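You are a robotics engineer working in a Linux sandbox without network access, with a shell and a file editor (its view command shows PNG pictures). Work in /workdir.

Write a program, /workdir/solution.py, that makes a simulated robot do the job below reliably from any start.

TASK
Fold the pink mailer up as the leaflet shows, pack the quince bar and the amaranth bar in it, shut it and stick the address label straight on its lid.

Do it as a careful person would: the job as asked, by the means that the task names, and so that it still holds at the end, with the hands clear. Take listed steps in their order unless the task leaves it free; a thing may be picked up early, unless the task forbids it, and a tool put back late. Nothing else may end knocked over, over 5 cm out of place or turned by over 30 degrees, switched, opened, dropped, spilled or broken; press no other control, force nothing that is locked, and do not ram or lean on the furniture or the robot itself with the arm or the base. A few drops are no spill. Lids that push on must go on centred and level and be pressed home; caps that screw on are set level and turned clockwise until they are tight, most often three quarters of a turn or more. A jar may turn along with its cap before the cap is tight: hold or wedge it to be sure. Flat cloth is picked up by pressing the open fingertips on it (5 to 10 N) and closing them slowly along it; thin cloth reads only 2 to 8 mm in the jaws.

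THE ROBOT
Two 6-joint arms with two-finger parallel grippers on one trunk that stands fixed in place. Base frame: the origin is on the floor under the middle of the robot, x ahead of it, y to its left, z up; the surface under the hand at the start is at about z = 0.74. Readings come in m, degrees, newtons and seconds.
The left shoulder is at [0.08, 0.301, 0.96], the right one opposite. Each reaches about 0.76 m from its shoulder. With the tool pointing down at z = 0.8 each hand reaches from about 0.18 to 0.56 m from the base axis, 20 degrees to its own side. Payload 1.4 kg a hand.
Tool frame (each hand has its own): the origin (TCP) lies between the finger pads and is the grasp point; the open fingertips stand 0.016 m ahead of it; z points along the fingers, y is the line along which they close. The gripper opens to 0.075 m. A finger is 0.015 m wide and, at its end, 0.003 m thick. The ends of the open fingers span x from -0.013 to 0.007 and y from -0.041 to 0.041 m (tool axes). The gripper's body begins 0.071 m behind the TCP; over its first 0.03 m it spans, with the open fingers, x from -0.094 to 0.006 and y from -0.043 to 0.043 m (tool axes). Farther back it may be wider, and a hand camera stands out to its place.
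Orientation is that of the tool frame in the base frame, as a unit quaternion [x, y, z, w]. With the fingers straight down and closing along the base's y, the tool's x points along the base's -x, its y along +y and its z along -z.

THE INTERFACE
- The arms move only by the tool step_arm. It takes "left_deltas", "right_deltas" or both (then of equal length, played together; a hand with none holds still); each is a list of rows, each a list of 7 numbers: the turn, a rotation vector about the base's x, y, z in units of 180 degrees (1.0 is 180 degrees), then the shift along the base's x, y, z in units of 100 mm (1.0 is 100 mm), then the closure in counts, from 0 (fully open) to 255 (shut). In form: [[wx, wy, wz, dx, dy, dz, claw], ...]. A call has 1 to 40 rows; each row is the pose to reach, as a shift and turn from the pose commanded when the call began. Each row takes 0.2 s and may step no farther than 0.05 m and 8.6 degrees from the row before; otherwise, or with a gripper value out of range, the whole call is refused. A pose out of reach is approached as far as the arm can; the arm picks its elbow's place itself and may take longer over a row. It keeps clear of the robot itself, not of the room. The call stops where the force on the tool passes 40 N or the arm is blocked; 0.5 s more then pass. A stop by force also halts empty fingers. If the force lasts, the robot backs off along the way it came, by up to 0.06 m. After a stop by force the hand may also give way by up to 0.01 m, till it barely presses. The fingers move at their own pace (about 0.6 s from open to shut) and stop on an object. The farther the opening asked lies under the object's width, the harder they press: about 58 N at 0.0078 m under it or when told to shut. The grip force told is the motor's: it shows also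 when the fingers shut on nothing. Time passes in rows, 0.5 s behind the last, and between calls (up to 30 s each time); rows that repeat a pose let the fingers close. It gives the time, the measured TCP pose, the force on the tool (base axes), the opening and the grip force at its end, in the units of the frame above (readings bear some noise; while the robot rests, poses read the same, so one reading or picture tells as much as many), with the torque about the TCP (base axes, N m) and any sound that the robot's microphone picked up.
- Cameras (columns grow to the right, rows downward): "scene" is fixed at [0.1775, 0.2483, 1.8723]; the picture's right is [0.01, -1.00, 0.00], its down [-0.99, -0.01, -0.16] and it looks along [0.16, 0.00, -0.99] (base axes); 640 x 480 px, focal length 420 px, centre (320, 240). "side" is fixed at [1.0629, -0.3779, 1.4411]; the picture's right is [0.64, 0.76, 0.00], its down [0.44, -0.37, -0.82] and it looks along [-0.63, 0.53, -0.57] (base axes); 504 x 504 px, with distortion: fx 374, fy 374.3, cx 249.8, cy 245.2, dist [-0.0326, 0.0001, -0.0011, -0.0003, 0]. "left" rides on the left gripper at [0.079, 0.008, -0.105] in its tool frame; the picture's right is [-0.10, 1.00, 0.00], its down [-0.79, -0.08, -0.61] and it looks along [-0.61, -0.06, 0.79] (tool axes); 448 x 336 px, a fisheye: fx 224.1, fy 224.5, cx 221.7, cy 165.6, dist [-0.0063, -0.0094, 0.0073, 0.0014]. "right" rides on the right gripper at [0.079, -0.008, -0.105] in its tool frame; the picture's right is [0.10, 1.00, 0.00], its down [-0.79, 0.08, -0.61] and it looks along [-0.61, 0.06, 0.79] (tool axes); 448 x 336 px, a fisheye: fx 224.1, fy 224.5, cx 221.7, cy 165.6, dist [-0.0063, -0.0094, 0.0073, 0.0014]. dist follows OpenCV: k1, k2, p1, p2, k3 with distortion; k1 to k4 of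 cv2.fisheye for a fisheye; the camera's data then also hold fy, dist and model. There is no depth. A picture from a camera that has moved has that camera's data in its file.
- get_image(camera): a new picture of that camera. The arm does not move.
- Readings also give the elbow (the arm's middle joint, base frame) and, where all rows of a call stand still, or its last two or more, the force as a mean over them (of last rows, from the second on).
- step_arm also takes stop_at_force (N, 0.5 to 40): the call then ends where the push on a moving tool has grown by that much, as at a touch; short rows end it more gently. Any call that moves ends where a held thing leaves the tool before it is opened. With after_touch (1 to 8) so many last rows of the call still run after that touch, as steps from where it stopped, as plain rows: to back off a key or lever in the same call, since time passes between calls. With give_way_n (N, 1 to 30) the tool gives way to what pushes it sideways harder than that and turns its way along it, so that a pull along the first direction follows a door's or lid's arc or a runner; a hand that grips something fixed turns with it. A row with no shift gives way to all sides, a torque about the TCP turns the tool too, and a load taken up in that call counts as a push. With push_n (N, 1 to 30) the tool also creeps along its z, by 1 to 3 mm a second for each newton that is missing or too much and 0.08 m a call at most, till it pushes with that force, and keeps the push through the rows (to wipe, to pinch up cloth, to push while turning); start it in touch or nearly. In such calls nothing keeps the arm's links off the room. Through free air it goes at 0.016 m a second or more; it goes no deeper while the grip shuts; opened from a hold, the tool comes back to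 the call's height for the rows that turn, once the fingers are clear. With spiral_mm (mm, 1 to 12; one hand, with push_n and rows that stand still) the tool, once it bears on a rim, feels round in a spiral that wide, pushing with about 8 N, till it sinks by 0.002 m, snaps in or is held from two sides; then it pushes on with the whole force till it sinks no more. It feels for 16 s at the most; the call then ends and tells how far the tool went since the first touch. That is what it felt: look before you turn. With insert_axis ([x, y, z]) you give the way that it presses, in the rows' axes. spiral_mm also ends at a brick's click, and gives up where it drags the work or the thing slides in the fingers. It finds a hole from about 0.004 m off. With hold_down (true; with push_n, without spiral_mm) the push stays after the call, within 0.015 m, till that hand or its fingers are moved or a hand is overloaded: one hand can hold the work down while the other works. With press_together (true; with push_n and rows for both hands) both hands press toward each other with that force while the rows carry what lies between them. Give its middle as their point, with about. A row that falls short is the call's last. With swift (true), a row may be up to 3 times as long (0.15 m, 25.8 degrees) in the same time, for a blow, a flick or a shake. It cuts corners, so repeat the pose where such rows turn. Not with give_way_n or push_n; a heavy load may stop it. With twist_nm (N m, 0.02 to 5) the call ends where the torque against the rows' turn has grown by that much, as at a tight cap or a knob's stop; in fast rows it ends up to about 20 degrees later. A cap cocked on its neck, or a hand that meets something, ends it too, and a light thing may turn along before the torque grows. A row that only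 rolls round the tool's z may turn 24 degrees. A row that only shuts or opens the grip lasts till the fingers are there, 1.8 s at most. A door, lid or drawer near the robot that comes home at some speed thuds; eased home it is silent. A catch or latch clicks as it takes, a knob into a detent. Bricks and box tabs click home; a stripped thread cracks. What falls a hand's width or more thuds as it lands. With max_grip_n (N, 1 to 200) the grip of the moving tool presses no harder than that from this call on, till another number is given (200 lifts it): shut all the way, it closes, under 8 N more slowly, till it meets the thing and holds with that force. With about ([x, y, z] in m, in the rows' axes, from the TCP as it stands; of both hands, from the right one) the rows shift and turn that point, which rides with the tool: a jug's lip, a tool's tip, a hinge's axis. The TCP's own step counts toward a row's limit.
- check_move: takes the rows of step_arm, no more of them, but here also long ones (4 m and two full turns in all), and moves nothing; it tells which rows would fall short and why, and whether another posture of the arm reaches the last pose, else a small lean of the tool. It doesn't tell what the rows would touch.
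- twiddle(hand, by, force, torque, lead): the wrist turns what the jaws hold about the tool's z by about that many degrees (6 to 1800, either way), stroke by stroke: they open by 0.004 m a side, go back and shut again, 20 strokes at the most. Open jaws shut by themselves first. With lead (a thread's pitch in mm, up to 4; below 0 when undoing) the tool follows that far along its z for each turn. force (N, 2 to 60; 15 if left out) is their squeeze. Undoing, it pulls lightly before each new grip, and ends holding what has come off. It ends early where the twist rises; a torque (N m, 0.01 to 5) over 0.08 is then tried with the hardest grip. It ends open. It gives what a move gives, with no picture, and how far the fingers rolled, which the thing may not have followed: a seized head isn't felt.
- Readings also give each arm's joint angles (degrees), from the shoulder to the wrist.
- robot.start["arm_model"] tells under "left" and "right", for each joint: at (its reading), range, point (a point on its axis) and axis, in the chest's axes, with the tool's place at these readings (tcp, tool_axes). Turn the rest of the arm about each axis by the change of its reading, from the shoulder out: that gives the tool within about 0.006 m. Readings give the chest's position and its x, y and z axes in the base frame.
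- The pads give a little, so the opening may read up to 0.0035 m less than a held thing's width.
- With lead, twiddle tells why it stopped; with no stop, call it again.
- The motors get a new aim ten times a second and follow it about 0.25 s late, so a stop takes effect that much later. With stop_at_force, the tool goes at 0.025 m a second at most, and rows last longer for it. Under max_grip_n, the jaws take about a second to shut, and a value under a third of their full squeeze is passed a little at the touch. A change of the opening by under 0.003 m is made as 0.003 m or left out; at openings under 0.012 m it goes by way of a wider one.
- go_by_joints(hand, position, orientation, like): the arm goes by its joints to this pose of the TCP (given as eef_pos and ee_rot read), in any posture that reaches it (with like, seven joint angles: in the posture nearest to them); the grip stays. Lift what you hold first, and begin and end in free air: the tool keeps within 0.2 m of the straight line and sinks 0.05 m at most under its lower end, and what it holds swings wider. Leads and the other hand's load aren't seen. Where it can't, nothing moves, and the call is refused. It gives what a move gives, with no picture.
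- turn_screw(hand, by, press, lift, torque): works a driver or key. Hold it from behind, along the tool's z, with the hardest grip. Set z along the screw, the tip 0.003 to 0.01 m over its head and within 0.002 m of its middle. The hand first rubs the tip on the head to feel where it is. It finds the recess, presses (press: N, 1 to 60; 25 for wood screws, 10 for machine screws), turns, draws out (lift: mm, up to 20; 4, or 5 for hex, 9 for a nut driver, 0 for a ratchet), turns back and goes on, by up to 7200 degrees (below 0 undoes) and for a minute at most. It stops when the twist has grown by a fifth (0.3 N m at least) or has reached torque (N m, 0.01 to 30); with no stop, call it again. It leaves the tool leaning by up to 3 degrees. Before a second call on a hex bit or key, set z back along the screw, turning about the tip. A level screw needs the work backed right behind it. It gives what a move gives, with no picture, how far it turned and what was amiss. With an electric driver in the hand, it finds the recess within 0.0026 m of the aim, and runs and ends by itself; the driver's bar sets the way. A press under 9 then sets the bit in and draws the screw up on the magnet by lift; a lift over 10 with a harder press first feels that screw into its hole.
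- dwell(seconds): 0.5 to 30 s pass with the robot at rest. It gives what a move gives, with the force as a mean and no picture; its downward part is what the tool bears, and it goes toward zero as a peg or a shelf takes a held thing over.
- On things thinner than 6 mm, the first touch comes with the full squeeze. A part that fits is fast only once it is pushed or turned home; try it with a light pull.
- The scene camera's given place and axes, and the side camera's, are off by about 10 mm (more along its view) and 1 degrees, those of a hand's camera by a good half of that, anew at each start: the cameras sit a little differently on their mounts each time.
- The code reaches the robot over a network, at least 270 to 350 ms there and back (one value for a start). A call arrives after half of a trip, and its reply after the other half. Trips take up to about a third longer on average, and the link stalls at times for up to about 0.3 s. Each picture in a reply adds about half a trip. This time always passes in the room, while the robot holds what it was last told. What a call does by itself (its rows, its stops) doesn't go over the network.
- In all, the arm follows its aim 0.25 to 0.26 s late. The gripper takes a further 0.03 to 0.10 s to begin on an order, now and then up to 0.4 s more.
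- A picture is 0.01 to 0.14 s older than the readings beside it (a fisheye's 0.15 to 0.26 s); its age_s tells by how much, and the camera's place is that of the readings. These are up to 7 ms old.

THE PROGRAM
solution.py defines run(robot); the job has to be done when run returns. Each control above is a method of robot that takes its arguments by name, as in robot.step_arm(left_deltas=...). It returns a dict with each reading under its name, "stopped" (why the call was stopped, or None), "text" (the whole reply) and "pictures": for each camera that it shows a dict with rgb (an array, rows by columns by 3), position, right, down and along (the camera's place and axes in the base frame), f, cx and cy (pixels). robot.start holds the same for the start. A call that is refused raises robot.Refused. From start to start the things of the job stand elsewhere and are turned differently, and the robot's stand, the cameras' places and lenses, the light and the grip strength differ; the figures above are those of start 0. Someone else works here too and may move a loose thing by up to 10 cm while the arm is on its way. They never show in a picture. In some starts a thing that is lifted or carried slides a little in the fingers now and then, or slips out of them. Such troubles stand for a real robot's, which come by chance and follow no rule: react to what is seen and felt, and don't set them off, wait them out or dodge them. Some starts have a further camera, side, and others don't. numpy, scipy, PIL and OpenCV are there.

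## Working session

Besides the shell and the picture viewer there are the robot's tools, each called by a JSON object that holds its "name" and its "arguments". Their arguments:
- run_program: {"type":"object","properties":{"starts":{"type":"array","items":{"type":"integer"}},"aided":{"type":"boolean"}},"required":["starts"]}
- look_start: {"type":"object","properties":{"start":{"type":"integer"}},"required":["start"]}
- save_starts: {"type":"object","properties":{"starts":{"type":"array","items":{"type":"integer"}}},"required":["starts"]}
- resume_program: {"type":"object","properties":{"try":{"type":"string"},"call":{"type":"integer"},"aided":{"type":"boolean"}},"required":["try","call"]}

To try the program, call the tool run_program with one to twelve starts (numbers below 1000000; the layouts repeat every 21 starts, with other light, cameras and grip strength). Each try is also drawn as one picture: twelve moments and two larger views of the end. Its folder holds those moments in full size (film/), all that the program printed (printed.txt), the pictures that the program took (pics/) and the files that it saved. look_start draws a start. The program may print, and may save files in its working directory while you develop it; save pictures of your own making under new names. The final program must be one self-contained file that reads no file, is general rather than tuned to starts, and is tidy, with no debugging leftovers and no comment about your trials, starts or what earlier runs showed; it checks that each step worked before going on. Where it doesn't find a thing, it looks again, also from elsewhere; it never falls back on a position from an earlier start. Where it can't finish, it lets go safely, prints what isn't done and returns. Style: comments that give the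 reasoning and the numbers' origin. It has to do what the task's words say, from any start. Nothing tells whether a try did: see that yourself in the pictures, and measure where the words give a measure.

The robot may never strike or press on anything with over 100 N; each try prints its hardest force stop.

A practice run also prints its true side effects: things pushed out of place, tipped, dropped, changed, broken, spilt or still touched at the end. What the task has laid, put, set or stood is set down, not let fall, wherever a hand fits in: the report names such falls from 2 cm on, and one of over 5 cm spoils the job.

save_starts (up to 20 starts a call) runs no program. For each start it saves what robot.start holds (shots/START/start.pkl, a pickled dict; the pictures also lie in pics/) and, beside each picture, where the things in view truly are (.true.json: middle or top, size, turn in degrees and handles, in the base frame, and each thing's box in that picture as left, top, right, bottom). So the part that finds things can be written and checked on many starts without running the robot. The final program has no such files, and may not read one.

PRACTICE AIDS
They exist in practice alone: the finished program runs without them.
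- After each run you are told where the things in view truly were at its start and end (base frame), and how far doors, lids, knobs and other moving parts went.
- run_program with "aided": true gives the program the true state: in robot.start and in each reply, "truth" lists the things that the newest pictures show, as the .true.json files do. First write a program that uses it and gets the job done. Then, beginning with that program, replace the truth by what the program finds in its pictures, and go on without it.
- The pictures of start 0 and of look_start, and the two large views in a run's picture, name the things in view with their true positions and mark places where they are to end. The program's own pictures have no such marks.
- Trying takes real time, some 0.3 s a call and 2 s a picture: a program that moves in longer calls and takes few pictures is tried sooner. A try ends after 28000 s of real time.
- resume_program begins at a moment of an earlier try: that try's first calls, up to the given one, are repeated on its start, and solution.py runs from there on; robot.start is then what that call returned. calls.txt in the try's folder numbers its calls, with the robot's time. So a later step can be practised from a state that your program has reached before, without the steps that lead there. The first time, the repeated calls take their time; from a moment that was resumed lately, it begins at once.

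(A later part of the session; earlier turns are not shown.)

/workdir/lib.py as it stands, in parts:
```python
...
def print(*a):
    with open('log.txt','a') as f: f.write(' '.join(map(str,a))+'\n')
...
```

{"name": "run_program", "arguments": {"starts": [41,57,32,21,27,31], "aided": true}}

```text
start 41: the program ran to its end; ended at 1782 s after 615 calls; force stops 0; side effects: none; picture: runs/112_start41/film.png
truly, at the start (base frame, m): pink mailer middle [0.331, 0.006, 0.741], turned -102.0 degrees; quince bar middle [0.281, 0.288, 0.75], turned 5.0 degrees; pink mailer inside top [0.335, 0.006, 0.743], turned -102.0 degrees; amaranth bar middle [0.5, 0.307, 0.749], turned 135.0 degrees; address label middle [0.467, -0.393, 0.815], turned -121.0 degrees; pink mailer right outer wall middle [0.306, -0.113, 0.741], turned to -0.0 degrees (shut 90.0, open 0.0); pink mailer right wall top middle [0.299, -0.15, 0.741], turned to -0.0 degrees (shut 90.0, open 0.0); pink mailer right back ear middle [0.391, -0.116, 0.741], turned to 0.0 degrees (shut 90.0, open 0.0); pink mailer right front ear middle [0.227, -0.082, 0.741], turned to -0.0 degrees (shut 90.0, open 0.0); pink mailer right inner wall middle [0.291, -0.186, 0.741], turned to -0.0 degrees (shut 90.0, open 0.0); pink mailer back wall middle [0.415, -0.011, 0.741], turned to -0.0 degrees (shut 90.0, open 0.0); pink mailer front wall middle [0.248, 0.024, 0.741], turned to 0.0 degrees (shut 90.0, open 0.0); pink mailer right lid wing middle [0.476, -0.128, 0.741], turned to 0.0 degrees (shut 90.0, open 0.0); pink mailer lid middle [0.497, -0.028, 0.741], turned to -0.0 degrees (shut 90.0, open 0.0); pink mailer left front ear middle [0.271, 0.129, 0.741], turned to -0.0 degrees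 (shut 90.0, open 0.0); pink mailer left wall top middle [0.364, 0.163, 0.741], turned to -0.0 degrees (shut 90.0, open 0.0)
truly, at the end (base frame, m): pink mailer middle [0.394, 0.063, 0.741], turned -80.0 degrees; quince bar middle [0.391, 0.062, 0.753], turned -79.0 degrees; pink mailer inside top [0.398, 0.064, 0.743], turned -80.0 degrees; amaranth bar middle [0.396, 0.062, 0.772], turned 100.0 degrees; address label middle [0.396, 0.047, 0.809], turned -78.0 degrees; label feeder middle [0.503, -0.415, 0.777], turned -121.0 degrees
truly, parts that move: pink mailer right outer wall turns from 90 (shut) to 0 (open) degrees: -0 at the start, -0 to 90.4 on the way, 89.6 at the end; pink mailer right wall top turns from 90 (shut) to 0 (open) degrees: -0 at the start, -0 to 99.1 on the way, 93.8 at the end; pink mailer right back ear turns from 90 (shut) to 0 (open) degrees: 0 at the start, -27.9 to 158 on the way, 89.5 at the end; pink mailer right front ear turns from 90 (shut) to 0 (open) degrees: -0 at the start, -26.2 to 152.1 on the way, 89.4 at the end; pink mailer right inner wall turns from 90 (shut) to 0 (open) degrees: -0 at the start, -0.1 to 112.8 on the way, 85.6 at the end; pink mailer back wall turns from 90 (shut) to 0 (open) degrees: -0 at the start, -0 to 146.9 on the way, 91.1 at the end; pink mailer front wall turns from 90 (shut) to 0 (open) degrees: 0 at the start, -4.4 to 146 on the way, 89.3 at the end; pink mailer right lid wing turns from 90 (shut) to 0 (open) degrees: 0 at the start, 0 to 152.8 on the way, 90.4 at the end
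Trouble while trying to set the bars aside: the quince bar is not to be found
The mailer is folded, packed, shut and labelled.

start 57: the program ran to its end; ended at 357 s after 181 calls; force stops 0; side effects: none; picture: runs/112_start57/film.png
truly, at the start (base frame, m): pink mailer middle [0.438, -0.042, 0.741], turned 15.0 degrees; quince bar middle [0.458, 0.38, 0.75], turned -76.0 degrees; pink mailer inside top [0.437, -0.038, 0.743], turned 15.0 degrees; amaranth bar middle [0.332, 0.301, 0.749], turned -16.0 degrees; address label middle [0.321, -0.318, 0.815], turned -84.0 degrees; pink mailer left lid wing middle [0.295, 0.094, 0.741], turned to 0.0 degrees (shut 90.0, open 0.0); pink mailer lid middle [0.393, 0.121, 0.741], turned to -0.0 degrees (shut 90.0, open 0.0); pink mailer tuck flap middle [0.371, 0.199, 0.741], turned to -0.0 degrees (shut 90.0, open 0.0); pink mailer left wall top middle [0.284, -0.084, 0.741], turned to -0.0 degrees (shut 90.0, open 0.0); pink mailer left inner wall middle [0.249, -0.094, 0.741], turned to -0.0 degrees (shut 90.0, open 0.0); pink mailer left back ear middle [0.312, 0.01, 0.741], turned to 0.0 degrees (shut 90.0, open 0.0); pink mailer left outer wall middle [0.32, -0.074, 0.741], turned to -0.0 degrees (shut 90.0, open 0.0); pink mailer back wall middle [0.415, 0.041, 0.741], turned to -0.0 degrees (shut 90.0, open 0.0); pink mailer left front ear middle [0.356, -0.152, 0.741], turned to -0.0 degrees (shut 90.0, open 0.0); pink mailer right lid wing middle [0.491, 0.148, 0.741], turned to 0.0 degrees (shut 90.0, open 0.0); pink mailer right back ear middle [0.519, 0.068, 0.741], turned to 0.0 degrees (shut 90.0, open 0.0)
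truly, at the end (base frame, m): pink mailer middle [0.438, -0.042, 0.741], turned 15.0 degrees; quince bar middle [0.458, 0.38, 0.75], turned -76.0 degrees; pink mailer inside top [0.437, -0.038, 0.743], turned 15.0 degrees; amaranth bar middle [0.332, 0.301, 0.749], turned -16.0 degrees; address label middle [0.321, -0.318, 0.815], turned -84.0 degrees; label feeder middle [0.364, -0.314, 0.777], turned -84.0 degrees; pink mailer tuck flap middle [0.371, 0.199, 0.741], turned to -0.0 degrees (shut 90.0, open 0.0)
truly, parts that move: pink mailer left lid wing turns from 90 (shut) to 0 (open) degrees: 0 at the start, 0 to 0 on the way, 0 at the end; pink mailer lid turns from 90 (shut) to 0 (open) degrees: -0 at the start, -0 to -0 on the way, -0 at the end; pink mailer tuck flap turns from 90 (shut) to 0 (open) degrees: -0 at the start, -0 to -0 on the way, -0 at the end; pink mailer left wall top turns from 90 (shut) to 0 (open) degrees: -0 at the start, -0 to -0 on the way, -0 at the end; pink mailer left inner wall turns from 90 (shut) to 0 (open) degrees: -0 at the start, -0 to -0 on the way, -0 at the end; pink mailer left back ear turns from 90 (shut) to 0 (open) degrees: 0 at the start, 0 to 0 on the way, 0 at the end; pink mailer left outer wall turns from 90 (shut) to 0 (open) degrees: -0 at the start, -0 to -0 on the way, -0 at the end; pink mailer back wall turns from 90 (shut) to 0 (open) degrees: -0 at the start, -0 to -0 on the way, -0 at the end
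Trouble while trying to find the blank: the label is not to be found
Trouble while trying to find the blank: the label is not to be found
Trouble while trying to find the blank: the label is not to be found
Trouble while trying to find the blank: the label is not to be found
Not done: find the blank; set the bars aside; bring the blank within reach; start the folds; raise the back wall; raise the front wall; fold the ears; fold the left side wall; fold the right side wall; pack the quince bar; pack the amaranth bar; fold the right wing; fold the left wing; shut the lid; stick the label on; check that the lid has stayed shut

start 32: the program ran to its end; ended at 1381 s after 481 calls; force stops 0; side effects: none; picture: runs/112_start32/film.png
truly, at the start (base frame, m): pink mailer middle [0.52, 0.067, 0.741], turned 158.0 degrees; quince bar middle [0.481, 0.251, 0.75], turned -13.0 degrees; pink mailer inside top [0.519, 0.063, 0.743], turned 158.0 degrees; amaranth bar middle [0.573, 0.327, 0.749], turned 91.0 degrees; address label middle [0.458, -0.371, 0.815], turned -104.0 degrees; pink mailer right lid wing middle [0.363, -0.052, 0.741], turned to 0.0 degrees (shut 90.0, open 0.0); pink mailer right back ear middle [0.389, 0.029, 0.741], turned to 0.0 degrees (shut 90.0, open 0.0); pink mailer tuck flap middle [0.428, -0.165, 0.741], turned to -0.0 degrees (shut 90.0, open 0.0); pink mailer lid middle [0.458, -0.09, 0.741], turned to -0.0 degrees (shut 90.0, open 0.0); pink mailer right inner wall middle [0.338, 0.14, 0.741], turned to -0.0 degrees (shut 90.0, open 0.0); pink mailer right wall top middle [0.372, 0.126, 0.741], turned to -0.0 degrees (shut 90.0, open 0.0); pink mailer right outer wall middle [0.407, 0.112, 0.741], turned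 to -0.0 degrees (shut 90.0, open 0.0); pink mailer back wall middle [0.489, -0.013, 0.741], turned to -0.0 degrees (shut 90.0, open 0.0); pink mailer left lid wing middle [0.552, -0.128, 0.741], turned to 0.0 degrees (shut 90.0, open 0.0); pink mailer right front ear middle [0.452, 0.185, 0.741], turned to -0.0 degrees (shut 90.0, open 0.0); pink mailer left back ear middle [0.589, -0.051, 0.741], turned to 0.0 degrees (shut 90.0, open 0.0)
truly, at the end (base frame, m): pink mailer middle [0.397, 0.072, 0.741], turned -81.0 degrees; quince bar middle [0.397, 0.07, 0.753], turned -82.0 degrees; pink mailer inside top [0.401, 0.072, 0.743], turned -81.0 degrees; amaranth bar middle [0.398, 0.069, 0.772], turned 99.0 degrees; address label middle [0.403, 0.057, 0.81], turned -82.0 degrees; label feeder middle [0.499, -0.382, 0.777], turned -104.0 degrees
truly, parts that move: pink mailer right lid wing turns from 90 (shut) to 0 (open) degrees: 0 at the start, 0 to 153.6 on the way, 90.6 at the end; pink mailer right back ear turns from 90 (shut) to 0 (open) degrees: 0 at the start, -27.9 to 158 on the way, 89.5 at the end; pink mailer tuck flap turns from 90 (shut) to 0 (open) degrees: -0 at the start, -0 to 131.9 on the way, 88.1 at the end; pink mailer lid turns from 90 (shut) to 0 (open) degrees: -0 at the start, -4.3 to 91.5 on the way, 91.5 at the end; pink mailer right inner wall turns from 90 (shut) to 0 (open) degrees: -0 at the start, -0.1 to 110.4 on the way, 85.7 at the end; pink mailer right wall top turns from 90 (shut) to 0 (open) degrees: -0 at the start, -0 to 98.4 on the way, 93.7 at the end; pink mailer right outer wall turns from 90 (shut) to 0 (open) degrees: -0 at the start, -0.1 to 90.4 on the way, 89.6 at the end; pink mailer back wall turns from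 90 (shut) to 0 (open) degrees: -0 at the start, -0 to 147.1 on the way, 91.1 at the end
The mailer is folded, packed, shut and labelled.

start 21: the program ran to its end; ended at 790 s after 276 calls; force stops 1, the hardest at 45 N; side effects: none; picture: runs/112_start21/film.png
truly, at the start (base frame, m): pink mailer middle [0.494, 0.119, 0.741], turned 63.0 degrees; quince bar middle [0.501, 0.56, 0.75], turned 117.0 degrees; pink mailer inside top [0.49, 0.121, 0.743], turned 63.0 degrees; amaranth bar middle [0.365, 0.464, 0.749], turned -1.0 degrees; address label middle [0.411, -0.248, 0.815], turned -89.0 degrees; pink mailer left lid wing middle [0.297, 0.105, 0.741], turned to 0.0 degrees (shut 90.0, open 0.0); pink mailer left back ear middle [0.37, 0.062, 0.741], turned to 0.0 degrees (shut 90.0, open 0.0); pink mailer left inner wall middle [0.404, -0.056, 0.741], turned to -0.0 degrees (shut 90.0, open 0.0); pink mailer tuck flap middle [0.271, 0.233, 0.741], turned to -0.0 degrees (shut 90.0, open 0.0); pink mailer left wall top middle [0.421, -0.023, 0.741], turned to -0.0 degrees (shut 90.0, open 0.0); pink mailer left outer wall middle [0.438, 0.01, 0.741], turned to -0.0 degrees (shut 90.0, open 0.0); pink mailer lid middle [0.343, 0.196, 0.741], turned to -0.0 degrees (shut 90.0, open 0.0); pink mailer right lid wing middle [0.39, 0.287, 0.741], turned to 0.0 degrees (shut 90.0, open 0.0); pink mailer back wall middle [0.417, 0.158, 0.741], turned to -0.0 degrees (shut 90.0, open 0.0); pink mailer right back ear middle [0.468, 0.253, 0.741], turned to 0.0 degrees (shut 90.0, open 0.0); pink mailer left front ear middle [0.519, -0.015, 0.741], turned to -0.0 degrees (shut 90.0, open 0.0)
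truly, at the end (base frame, m): pink mailer middle [0.404, 0.1, 0.741], turned -91.0 degrees; quince bar middle [0.501, 0.56, 0.75], turned 117.0 degrees; pink mailer inside top [0.408, 0.1, 0.743], turned -91.0 degrees; amaranth bar middle [0.365, 0.464, 0.749], turned -1.0 degrees; address label middle [0.411, -0.248, 0.815], turned -89.0 degrees; pink mailer left wall top middle [0.405, 0.231, 0.798], turned to 27.4 degrees (shut 90.0, open 0.0); pink mailer left inner wall middle [0.405, 0.206, 0.821], turned to 64.3 degrees (shut 90.0, open 0.0); label feeder middle [0.454, -0.247, 0.777], turned -89.0 degrees; pink mailer left outer wall middle [0.405, 0.209, 0.768], turned to 51.0 degrees (shut 90.0, open 0.0); pink mailer left front ear middle [0.373, 0.184, 0.776], turned to 92.0 degrees (shut 90.0, open 0.0); pink mailer left lid wing middle [0.479, 0.201, 0.857], turned to 0.3 degrees (shut 90.0, open 0.0)
truly, parts that move: pink mailer left lid wing turns from 90 (shut) to 0 (open) degrees: 0 at the start, 0 to 0.4 on the way, 0.3 at the end; pink mailer left back ear turns from 90 (shut) to 0 (open) degrees: 0 at the start, -23.4 to 158.7 on the way, 93.1 at the end; pink mailer left inner wall turns from 90 (shut) to 0 (open) degrees: -0 at the start, -1.1 to 118.2 on the way, 64.3 at the end; pink mailer tuck flap turns from 90 (shut) to 0 (open) degrees: -0 at the start, -0 to 0.6 on the way, 0.1 at the end; pink mailer left wall top turns from 90 (shut) to 0 (open) degrees: -0 at the start, -1.4 to 94.1 on the way, 27.4 at the end; pink mailer left outer wall turns from 90 (shut) to 0 (open) degrees: -0 at the start, -0.1 to 91.1 on the way, 51 at the end; pink mailer lid turns from 90 (shut) to 0 (open) degrees: -0 at the start, -5.9 to 1.4 on the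 way, -0.7 at the end; pink mailer right lid wing turns from 90 (shut) to 0 (open) degrees: 0 at the start, -0.7 to 0.2 on the way, -0.6 at the end
Trouble while trying to fold the left side wall: stopped in row 1 (left hand): the held thing left the tool; the commanded pose is now the measured one
Trouble while trying to fold the left side wall: stopped in row 2 (left hand): the force on the tool passed its limit at 45 N (the readings are from after the stop); the commanded pose is now the measured one
Trouble while trying to fold the left side wall: the jaws have not closed on the wall
Trouble while trying to fold the left side wall: the jaws have not closed on the wall
Not done: fold the left side wall; fold the right side wall; pack the quince bar; pack the amaranth bar; fold the right wing; fold the left wing; shut the lid; stick the label on; check that the lid has stayed shut

start 27: the program ran to its end; ended at 1346 s after 483 calls; force stops 0; side effects: none; picture: runs/112_start27/film.png
truly, at the start (base frame, m): pink mailer middle [0.473, 0.004, 0.741], turned -137.0 degrees; quince bar middle [0.385, 0.225, 0.75], turned -33.0 degrees; pink mailer inside top [0.476, 0.001, 0.743], turned -137.0 degrees; amaranth bar middle [0.594, 0.404, 0.749], turned -8.0 degrees; address label middle [0.431, -0.378, 0.815], turned -67.0 degrees; pink mailer right inner wall middle [0.33, -0.131, 0.741], turned to -0.0 degrees (shut 90.0, open 0.0); pink mailer right wall top middle [0.357, -0.106, 0.741], turned to -0.0 degrees (shut 90.0, open 0.0); pink mailer right front ear middle [0.337, -0.009, 0.741], turned to -0.0 degrees (shut 90.0, open 0.0); pink mailer right outer wall middle [0.384, -0.08, 0.741], turned to -0.0 degrees (shut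 90.0, open 0.0); pink mailer front wall middle [0.414, 0.066, 0.741], turned to 0.0 degrees (shut 90.0, open 0.0); pink mailer left front ear middle [0.494, 0.139, 0.741], turned to -0.0 degrees (shut 90.0, open 0.0); pink mailer right back ear middle [0.452, -0.131, 0.741], turned to 0.0 degrees (shut 90.0, open 0.0); pink mailer right lid wing middle [0.515, -0.189, 0.741], turned to 0.0 degrees (shut 90.0, open 0.0); pink mailer left outer wall middle [0.562, 0.088, 0.741], turned to -0.0 degrees (shut 90.0, open 0.0); pink mailer back wall middle [0.532, -0.059, 0.741], turned to -0.0 degrees (shut 90.0, open 0.0); pink mailer left wall top middle [0.589, 0.114, 0.741], turned to -0.0 degrees (shut 90.0, open 0.0)
truly, at the end (base frame, m): pink mailer middle [0.434, 0.077, 0.741], turned -62.0 degrees; quince bar middle [0.431, 0.078, 0.753], turned -62.0 degrees; pink mailer inside top [0.437, 0.079, 0.743], turned -62.0 degrees; amaranth bar middle [0.427, 0.09, 0.772], turned -62.0 degrees; address label middle [0.443, 0.059, 0.809], turned -63.0 degrees; label feeder middle [0.471, -0.361, 0.777], turned -67.0 degrees
truly, parts that move: pink mailer right inner wall turns from 90 (shut) to 0 (open) degrees: -0 at the start, -0.1 to 105.3 on the way, 84.9 at the end; pink mailer right wall top turns from 90 (shut) to 0 (open) degrees: -0 at the start, -0 to 99.3 on the way, 94.4 at the end; pink mailer right front ear turns from 90 (shut) to 0 (open) degrees: -0 at the start, -27.5 to 156.5 on the way, 89.5 at the end; pink mailer right outer wall turns from 90 (shut) to 0 (open) degrees: -0 at the start, -0.1 to 90.4 on the way, 89.6 at the end; pink mailer front wall turns from 90 (shut) to 0 (open) degrees: 0 at the start, -0.6 to 146.5 on the way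, 89.3 at the end; pink mailer left front ear turns from 90 (shut) to 0 (open) degrees: -0 at the start, -27.5 to 166.2 on the way, 89.5 at the end; pink mailer right back ear turns from 90 (shut) to 0 (open) degrees: 0 at the start, -27.6 to 158.1 on the way, 89.5 at the end; pink mailer right lid wing turns from 90 (shut) to 0 (open) degrees: 0 at the start, 0 to 153.6 on the way, 90.6 at the end
The mailer is folded, packed, shut and labelled.

start 31: the program ran to its end; ended at 1321 s after 469 calls; force stops 0; side effects: none; picture: runs/112_start31/film.png
truly, at the start (base frame, m): pink mailer middle [0.495, -0.106, 0.741], turned 1.0 degrees; quince bar middle [0.443, 0.288, 0.75], turned -122.0 degrees; pink mailer inside top [0.495, -0.102, 0.743], turned 1.0 degrees; amaranth bar middle [0.415, 0.423, 0.749], turned 52.0 degrees; address label middle [0.314, -0.318, 0.815], turned -105.0 degrees; pink mailer left inner wall middle [0.298, -0.109, 0.741], turned to -0.0 degrees (shut 90.0, open 0.0); pink mailer left wall top middle [0.335, -0.108, 0.741], turned to -0.0 degrees (shut 90.0, open 0.0); pink mailer left outer wall middle [0.372, -0.108, 0.741], turned to -0.0 degrees (shut 90.0, open 0.0); pink mailer left front ear middle [0.388, -0.191, 0.741], turned to -0.0 degrees (shut 90.0, open 0.0); pink mailer left back ear middle [0.386, -0.023, 0.741], turned to 0.0 degrees (shut 90.0, open 0.0); pink mailer left lid wing middle [0.39, 0.062, 0.741], turned to 0.0 degrees (shut 90.0, open 0.0); pink mailer tuck flap middle [0.491, 0.144, 0.741], turned to -0.0 degrees (shut 90.0, open 0.0); label feeder middle [0.356, -0.329, 0.777], turned -105.0 degrees; pink mailer lid middle [0.492, 0.064, 0.741], turned to -0.0 degrees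 (shut 90.0, open 0.0); pink mailer front wall middle [0.496, -0.191, 0.741], turned to 0.0 degrees (shut 90.0, open 0.0); pink mailer back wall middle [0.493, -0.02, 0.741], turned to -0.0 degrees (shut 90.0, open 0.0)
truly, at the end (base frame, m): pink mailer middle [0.399, 0.069, 0.741], turned -81.0 degrees; quince bar middle [0.399, 0.066, 0.753], turned 101.0 degrees; pink mailer inside top [0.403, 0.069, 0.743], turned -81.0 degrees; amaranth bar middle [0.401, 0.067, 0.772], turned -80.0 degrees; address label middle [0.392, 0.05, 0.809], turned -82.0 degrees; label feeder middle [0.355, -0.329, 0.777], turned -105.0 degrees
truly, parts that move: pink mailer left inner wall turns from 90 (shut) to 0 (open) degrees: -0 at the start, -0 to 112.7 on the way, 87.2 at the end; pink mailer left wall top turns from 90 (shut) to 0 (open) degrees: -0 at the start, -17.2 to 97.4 on the way, 92.1 at the end; pink mailer left outer wall turns from 90 (shut) to 0 (open) degrees: -0 at the start, -0 to 90.6 on the way, 89.6 at the end; pink mailer left front ear turns from 90 (shut) to 0 (open) degrees: -0 at the start, -27.9 to 163.7 on the way, 89.5 at the end; pink mailer left back ear turns from 90 (shut) to 0 (open) degrees: 0 at the start, -27.9 to 157.7 on the way, 89.5 at the end; pink mailer left lid wing turns from 90 (shut) to 0 (open) degrees: 0 at the start, 0 to 154.7 on the way, 92.4 at the end; pink mailer tuck flap turns from 90 (shut) to 0 (open) degrees: -0 at the start, -0 to 129.5 on the way, 88.1 at the end; pink mailer lid turns from 90 (shut) to 0 (open) degrees: -0 at the start, -10 to 91.5 on the way, 91.5 at the end
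Trouble while trying to stick the label on: the label has stayed on the feeder
The mailer is folded, packed, shut and labelled.
```

```bash
cd /workdir; grep -A200 '== fold the left side' runs/112_start21/dev.log | grep -v 'park\|settle\|lift_side' | sed "s/'//g; s/the commanded pose.*one//; s/<fold_side//" | cut -c1-170 | head -52; echo; grep -A14 '== stick' runs/112_start31/dev.log | grep -E 'peel|TROU' | cut -c1-130
```

```text
== fold the left side wall (call 200)
201 563s from_above:890<look scene 
   look {x: 388, y: 104, yaw: -90, LO: 9, LT: -13, LI: 1} true (398, 100, -89) {LO: 0, LT: 0, LI: 0}
202 571s fold_side:1525 R[39,-57,83]w44f6 
203 575s pinch:1242 R[42,-56,46]w2f13 box=(395,100,-89) front=90
214 608s roll_side:1486 L[-185,-14,48]w0f3 LO=30
215 611s roll_side:1488 L[-101,-14,65]w50f3 LT=30 LO=88
216 613s roll_side:1490 L[-73,-17,59]w68f2 LI=14 LT=64
217 615s roll_side:1492 L[-74,-19,42]w46f2 LI=40 LT=93
218 616s roll_side:1492 L[-83,-19,31]w32f4 LBE=90 LI=69 LFE=89
219 618s seat_side:1498 L[-73,-7,17]w32f4 LI=64
220 619s seat_side:1502 L[-83,-6,17]w8f2 box=(395,98,-89) LI=112 LT=68
221 621s seat_side:1505 L[-81,-6,28]w22f3 LI=97 LT=73
222 624s seat_side:1506 L[-82,-6,28]w14f1 STOP stopped in row 1 (left hand): the held thing left the tool;  box=(396,100,-89,tilt1) LI=103
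   TROUBLE stopped in row 1 (left hand): the held thing left the tool;  [] 753
   BACK OFF
223 625s back_off:983 L[-83,-6,28]w26f1 R[40,-55,48]w15f2 box=(395,99,-89) LI=107 LT=70
224 630s back_off:992 L[-144,-28,141]w26f3 
225 634s back_off:992 R[171,-57,137]w15f4 
229 642s from_above:890<look scene 
   look {x: 392, y: 104, yaw: -92, LO: 93, LT: 0, LI: 28} true (395, 99, -89) {LO: 90, LT: 70, LI: 107}
230 650s fold_side:1525 R[39,-55,85]w44f3 
231 654s pinch:1242 R[40,-56,46]w2f20 box=(399,97,-91) back=82
242 687s roll_side:1486 L[-186,-14,48]w0f2 
243 690s roll_side:1488 L[-100,-16,64]w50f3 LO=55
244 691s roll_side:1490 L[-74,-19,56]w68f6 LO=67
245 694s roll_side:1492 L[-63,-18,49]w47f27 LBE=133 LI=98 LT=19 LO=91 back=89 LFE=117
246 695s roll_side:1492 L[-62,-13,53]w39f25 STOP stopped in row 2 (left hand): the force on the tool passed its limit at 45 N (the readings are from after the stop);  box
   TROUBLE stopped in row 2 (left hand): the force on the tool passed its limit at 45 N (the readings are from after the stop);  [] 753
   BACK OFF
247 697s back_off:983 L[-61,-14,50]w51f4 R[37,-55,49]w15f2 LBE=114 LI=92 LT=28 LO=87 LFE=92 front=87
248 701s back_off:992 L[-144,-40,135]w51f1 box=(395,80,-87) LBE=93 LI=64 back=84
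249 706s back_off:992 R[166,-54,138]w15f4 LO=52
253 713s from_above:890<look scene 
   look {x: 387, y: 84, yaw: -88, LO: 56, LT: -3, LI: 82} true (395, 80, -87) {LO: 52, LT: 28, LI: 64}
254 721s carry:1270 R[25,-54,80]w44f5 
255 724s pinch:1242<carry R[20,-52,47]w2f4 box=(399,80,-88)
256 728s carry:1272 R[-3,-53,48]w2f2 box=(399,99,-90) back=80
257 731s carry:1274 R[49,-92,108]w36f6 
259 737s from_above:890<look scene 
   look {x: 411, y: 102, yaw: -96} true (399, 99, -90) {}
260 745s carry:1270 R[27,-54,84]w44f3 
261 748s pinch:1242<carry R[26,-62,66]w0f27 box=(404,100,-91) front=93
   TROUBLE the jaws have not closed on the wall [] 1244
   BACK OFF
262 750s back_off:983 L[-419,-257,210]w63f3 R[25,-57,66]w12f27 
263 751s back_off:992 L[-419,-257,210]w63f2 
264 756s back_off:992 R[127,-42,142]w12f6 front=87
268 763s from_above:890<look scene 
   look {x: 423, y: 99, yaw: -98, LO: 53, LT: 11, LI: 33} true (404, 100, -91) {LO: 51, LT: 27, LI: 64}
269 772s carry:1270 R[27,-55,81]w44f10 
270 775s pinch:1242<carry R[20,-52,49]w0f4 

422 1209s peel_label:1787<stick_label R[321,-150,129]w52f1 
423 1209s peel_label:1788<stick_label right 
424 1211s peel_label:1800<stick_label R[362,-158,79]w75f2 
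425 1213s peel_label:1801<stick_label R[370,-138,77]w75f4 
426 1219s peel_label:1806<stick_label R[363,-155,85]w0f4 label=(320,-317,815,-104)
427 1220s peel_label:1808<stick_label R[363,-157,84]w0f2 
428 1225s peel_label:1810<stick_label R[354,-178,214]w0f2 
429 1225s peel_label:1811<stick_label right 
   TROUBLE the label has stayed on the feeder [] 1813
```

```bash
cd /workdir; grep -E 'calibrated|found' runs/112_start57/dev.log | head -4; python - <<'E'
import cv2,glob,numpy as np
a=cv2.imread(sorted(glob.glob('runs/112_start57/pics/*scene.png'))[1]); F=sorted(glob.glob('runs/112_start41/pics/*left.png')); print(len(F))
b=cv2.imread(F[-8])
cv2.imwrite('tmp/o.png',np.hstack([cv2.resize(a,(448,336)),b]))
E
grep 'look {' runs/112_start41/dev.log | sed "s/'//g; s/   look //" | cut -c1-130 | sed -n '6,40p' | awk 'NR%2'
```

```text
   found the blank [454.0, -50.0, 18.0, 94.0]
   calibrated [431.2, -37.6, 15.5] true (438, -42, 15) views 11
   TROUBLE the label is not to be found [] 885
   found the blank [428.0, -30.0, 16.0, 85.0]
71
{x: 354, y: 71, yaw: -60} true (349, 68, -60) {}
{x: 387, y: 69, yaw: -16} true (381, 65, -16) {}
{x: 383, y: 75, yaw: -6} true (377, 71, -6) {}
{x: 385, y: 74, yaw: -2, base: 0, front: -1, back: 1} true (380, 69, -2) {base: None, front: 0, back: 0}
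{x: 385, y: 86, yaw: 1, base: 16, front: 22, back: 16} true (379, 82, 0, tilt15) {base: None, front: 24, back: 15}
{x: 386, y: 86, yaw: 1, base: 0, front: 23, back: 85} true (380, 81, 1) {base: None, front: 24, back: 86}
{x: 387, y: 84, yaw: 2, front: 88, back: 73} true (380, 82, 1) {front: 86, back: 74}
{x: 387, y: 98, yaw: -53} true (381, 95, -53) {}
{x: 390, y: 108, yaw: -89} true (384, 103, -89) {}
{x: 390, y: 107, yaw: -89, RFE: 84, RBE: 84} true (384, 103, -89) {RFE: 89, RBE: 93}
{x: 389, y: 110, yaw: -89, RO: -3, RT: 6, RI: -1} true (382, 105, -89) {RO: 0, RT: 0, RI: 0}
{x: 407, y: 77, yaw: -37} true (404, 74, -38) {}
{x: 410, y: 81, yaw: -38, lid: 0} true (403, 74, -38) {lid: -2}
{x: 400, y: 62, yaw: -81, RW: -1} true (392, 62, -81) {RW: 0}
{x: 402, y: 64, yaw: -81, RW: 89} true (395, 64, -81) {RW: 91}
{x: 401, y: 69, yaw: -80, LW: 0} true (395, 64, -81) {LW: 0}
{x: 401, y: 68, yaw: -79, LW: 90} true (394, 62, -80) {LW: 90}
{x: 399, y: 67, yaw: -79, lid: 1} true (394, 62, -80) {lid: -1}
```

View /workdir/tmp/o.png

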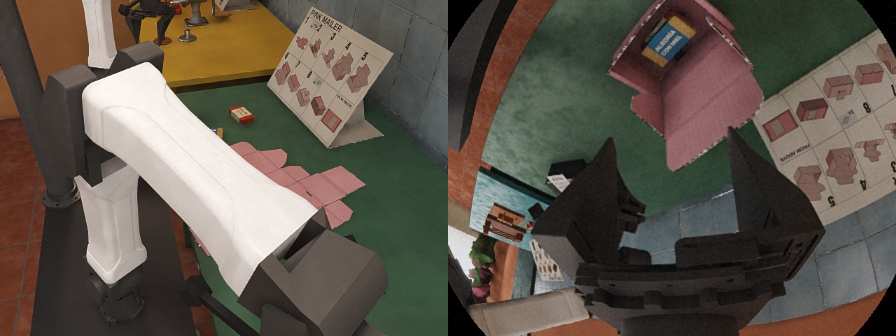

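```bash
cd /workdir; grep -c 'square_back.*<fold_side' runs/{096,099,101,108,112}_start*/dev.log | grep -v ':0'; for f in runs/{096,099,101,108,112}_start*/dev.log; do echo -n "$(grep -c 'seat_side:.*w[89]f.*LI=1[01]' $f)/$(grep -c 'HEARD.*click' $f) "; done; echo; sed -n '/^231 /,/^242 /p' runs/112_start21/dev.log | sed "s/'//g; s/<fold_side//" | cut -c1-110;  f=$(grep -l 'square_back.*<fold_side' runs/{096,099,101,108,112}_start*/dev.log | head -1); grep -B9 -m1 -A12 'square_back.*<fold_side' $f | sed "s/'//g; s/<fold_side//" | cut -c1-110; grep -n 'held thing' runs/*/dev.log | cut -c1-100 | grep -v TROUBLE | tail
```

```text
runs/101_start18/dev.log:6
1/2 3/2 2/2 2/2 2/2 0/0 1/2 2/2 1/2 1/2 2/2 1/2 2/2 0/0 2/2 2/2 2/2 1/2 1/2 1/2 1/2 2/2 0/0 2/2 2/2 0/0 1/0 2/2 2/2 1/2 1/2 0/0 
231 654s pinch:1242 R[40,-56,46]w2f20 box=(399,97,-91) back=82
232 658s lift_side_flap:1457 L[-208,-31,11]w60f2 
233 659s lift_side_flap:1458 L[-209,-31,5]w60f12 
234 661s lift_side_flap:1459 L[-198,-31,5]w61f8 R[38,-56,48]w2f16 
235 665s lift_side_flap:1462 L[-157,-34,63]w60f2 
236 670s lift_side_flap:1464 LBE=87 LI=61 LT=50 LO=51
237 671s lift_side_flap:1465 L[-208,-30,60]w60f3 R[39,-57,47]w2f17 
238 672s lift_side_flap:1467 L[-212,-30,12]w60f3 
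239 677s lift_side_flap:1468 L[-58,-28,107]w60f5 
240 681s lift_side_flap:1470 
241 684s lift_side_flap:1471 L[-196,-31,129]w60f4 
242 687s roll_side:1486 L[-186,-14,48]w0f2 
312 900s roll_side:1464 R[187,-13,49]w0f3 
313 903s roll_side:1466 R[99,-16,68]w50f2 
314 905s roll_side:1468 R[76,-23,53]w68f3 
315 907s roll_side:1470 R[84,-23,36]w46f3 
316 908s roll_side:1470 R[93,-21,29]w32f5 
317 910s seat_side:1476 R[76,-8,17]w32f2 
318 912s seat_side:1480 R[83,-8,16]w2f3 RFE=91
319 914s seat_side:1490 R[85,-39,88]w28f6 RFE=87
320 916s fold_side:1508 R[191,-30,116]w28f5 
321 920s square_back:1387 R[77,82,29]w0f7 
322 921s square_back:1389 R[78,51,29]w0f7 box=(386,104,-92) back=91
323 924s square_back:1390 R[186,44,84]w0f7 
324 926s fold_side:1510 R[214,0,114]w0f6 
325 928s roll_side:1464 R[186,-14,49]w0f3 
326 932s roll_side:1466 R[98,-14,69]w50f3 
327 933s roll_side:1468 R[77,-21,53]w68f5 
328 935s roll_side:1470 R[86,-22,35]w46f2 
329 936s roll_side:1470 R[93,-20,28]w32f5 
330 938s seat_side:1476 R[75,-8,18]w35f2 
331 940s seat_side:1480 R[83,-8,17]w2f3 RFE=91
332 942s seat_side:1490 R[83,-42,88]w28f2 RFE=87 RBE=89
333 944s fold_side:1508 R[191,-28,115]w28f4 
runs/074_start4/dev.log:56:45 101s set_aside:985<clear_table L[329,-303,22]w18f5 STOP stopped in row
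runs/099_start7/dev.log:63:51 115s set_aside:1089<clear_table L[267,-198,38]w21f0 STOP stopped in ro
runs/112_start21/dev.log:263:222 624s seat_side:1506<fold_side L[-82,-6,28]w14f1 STOP stopped in row
```

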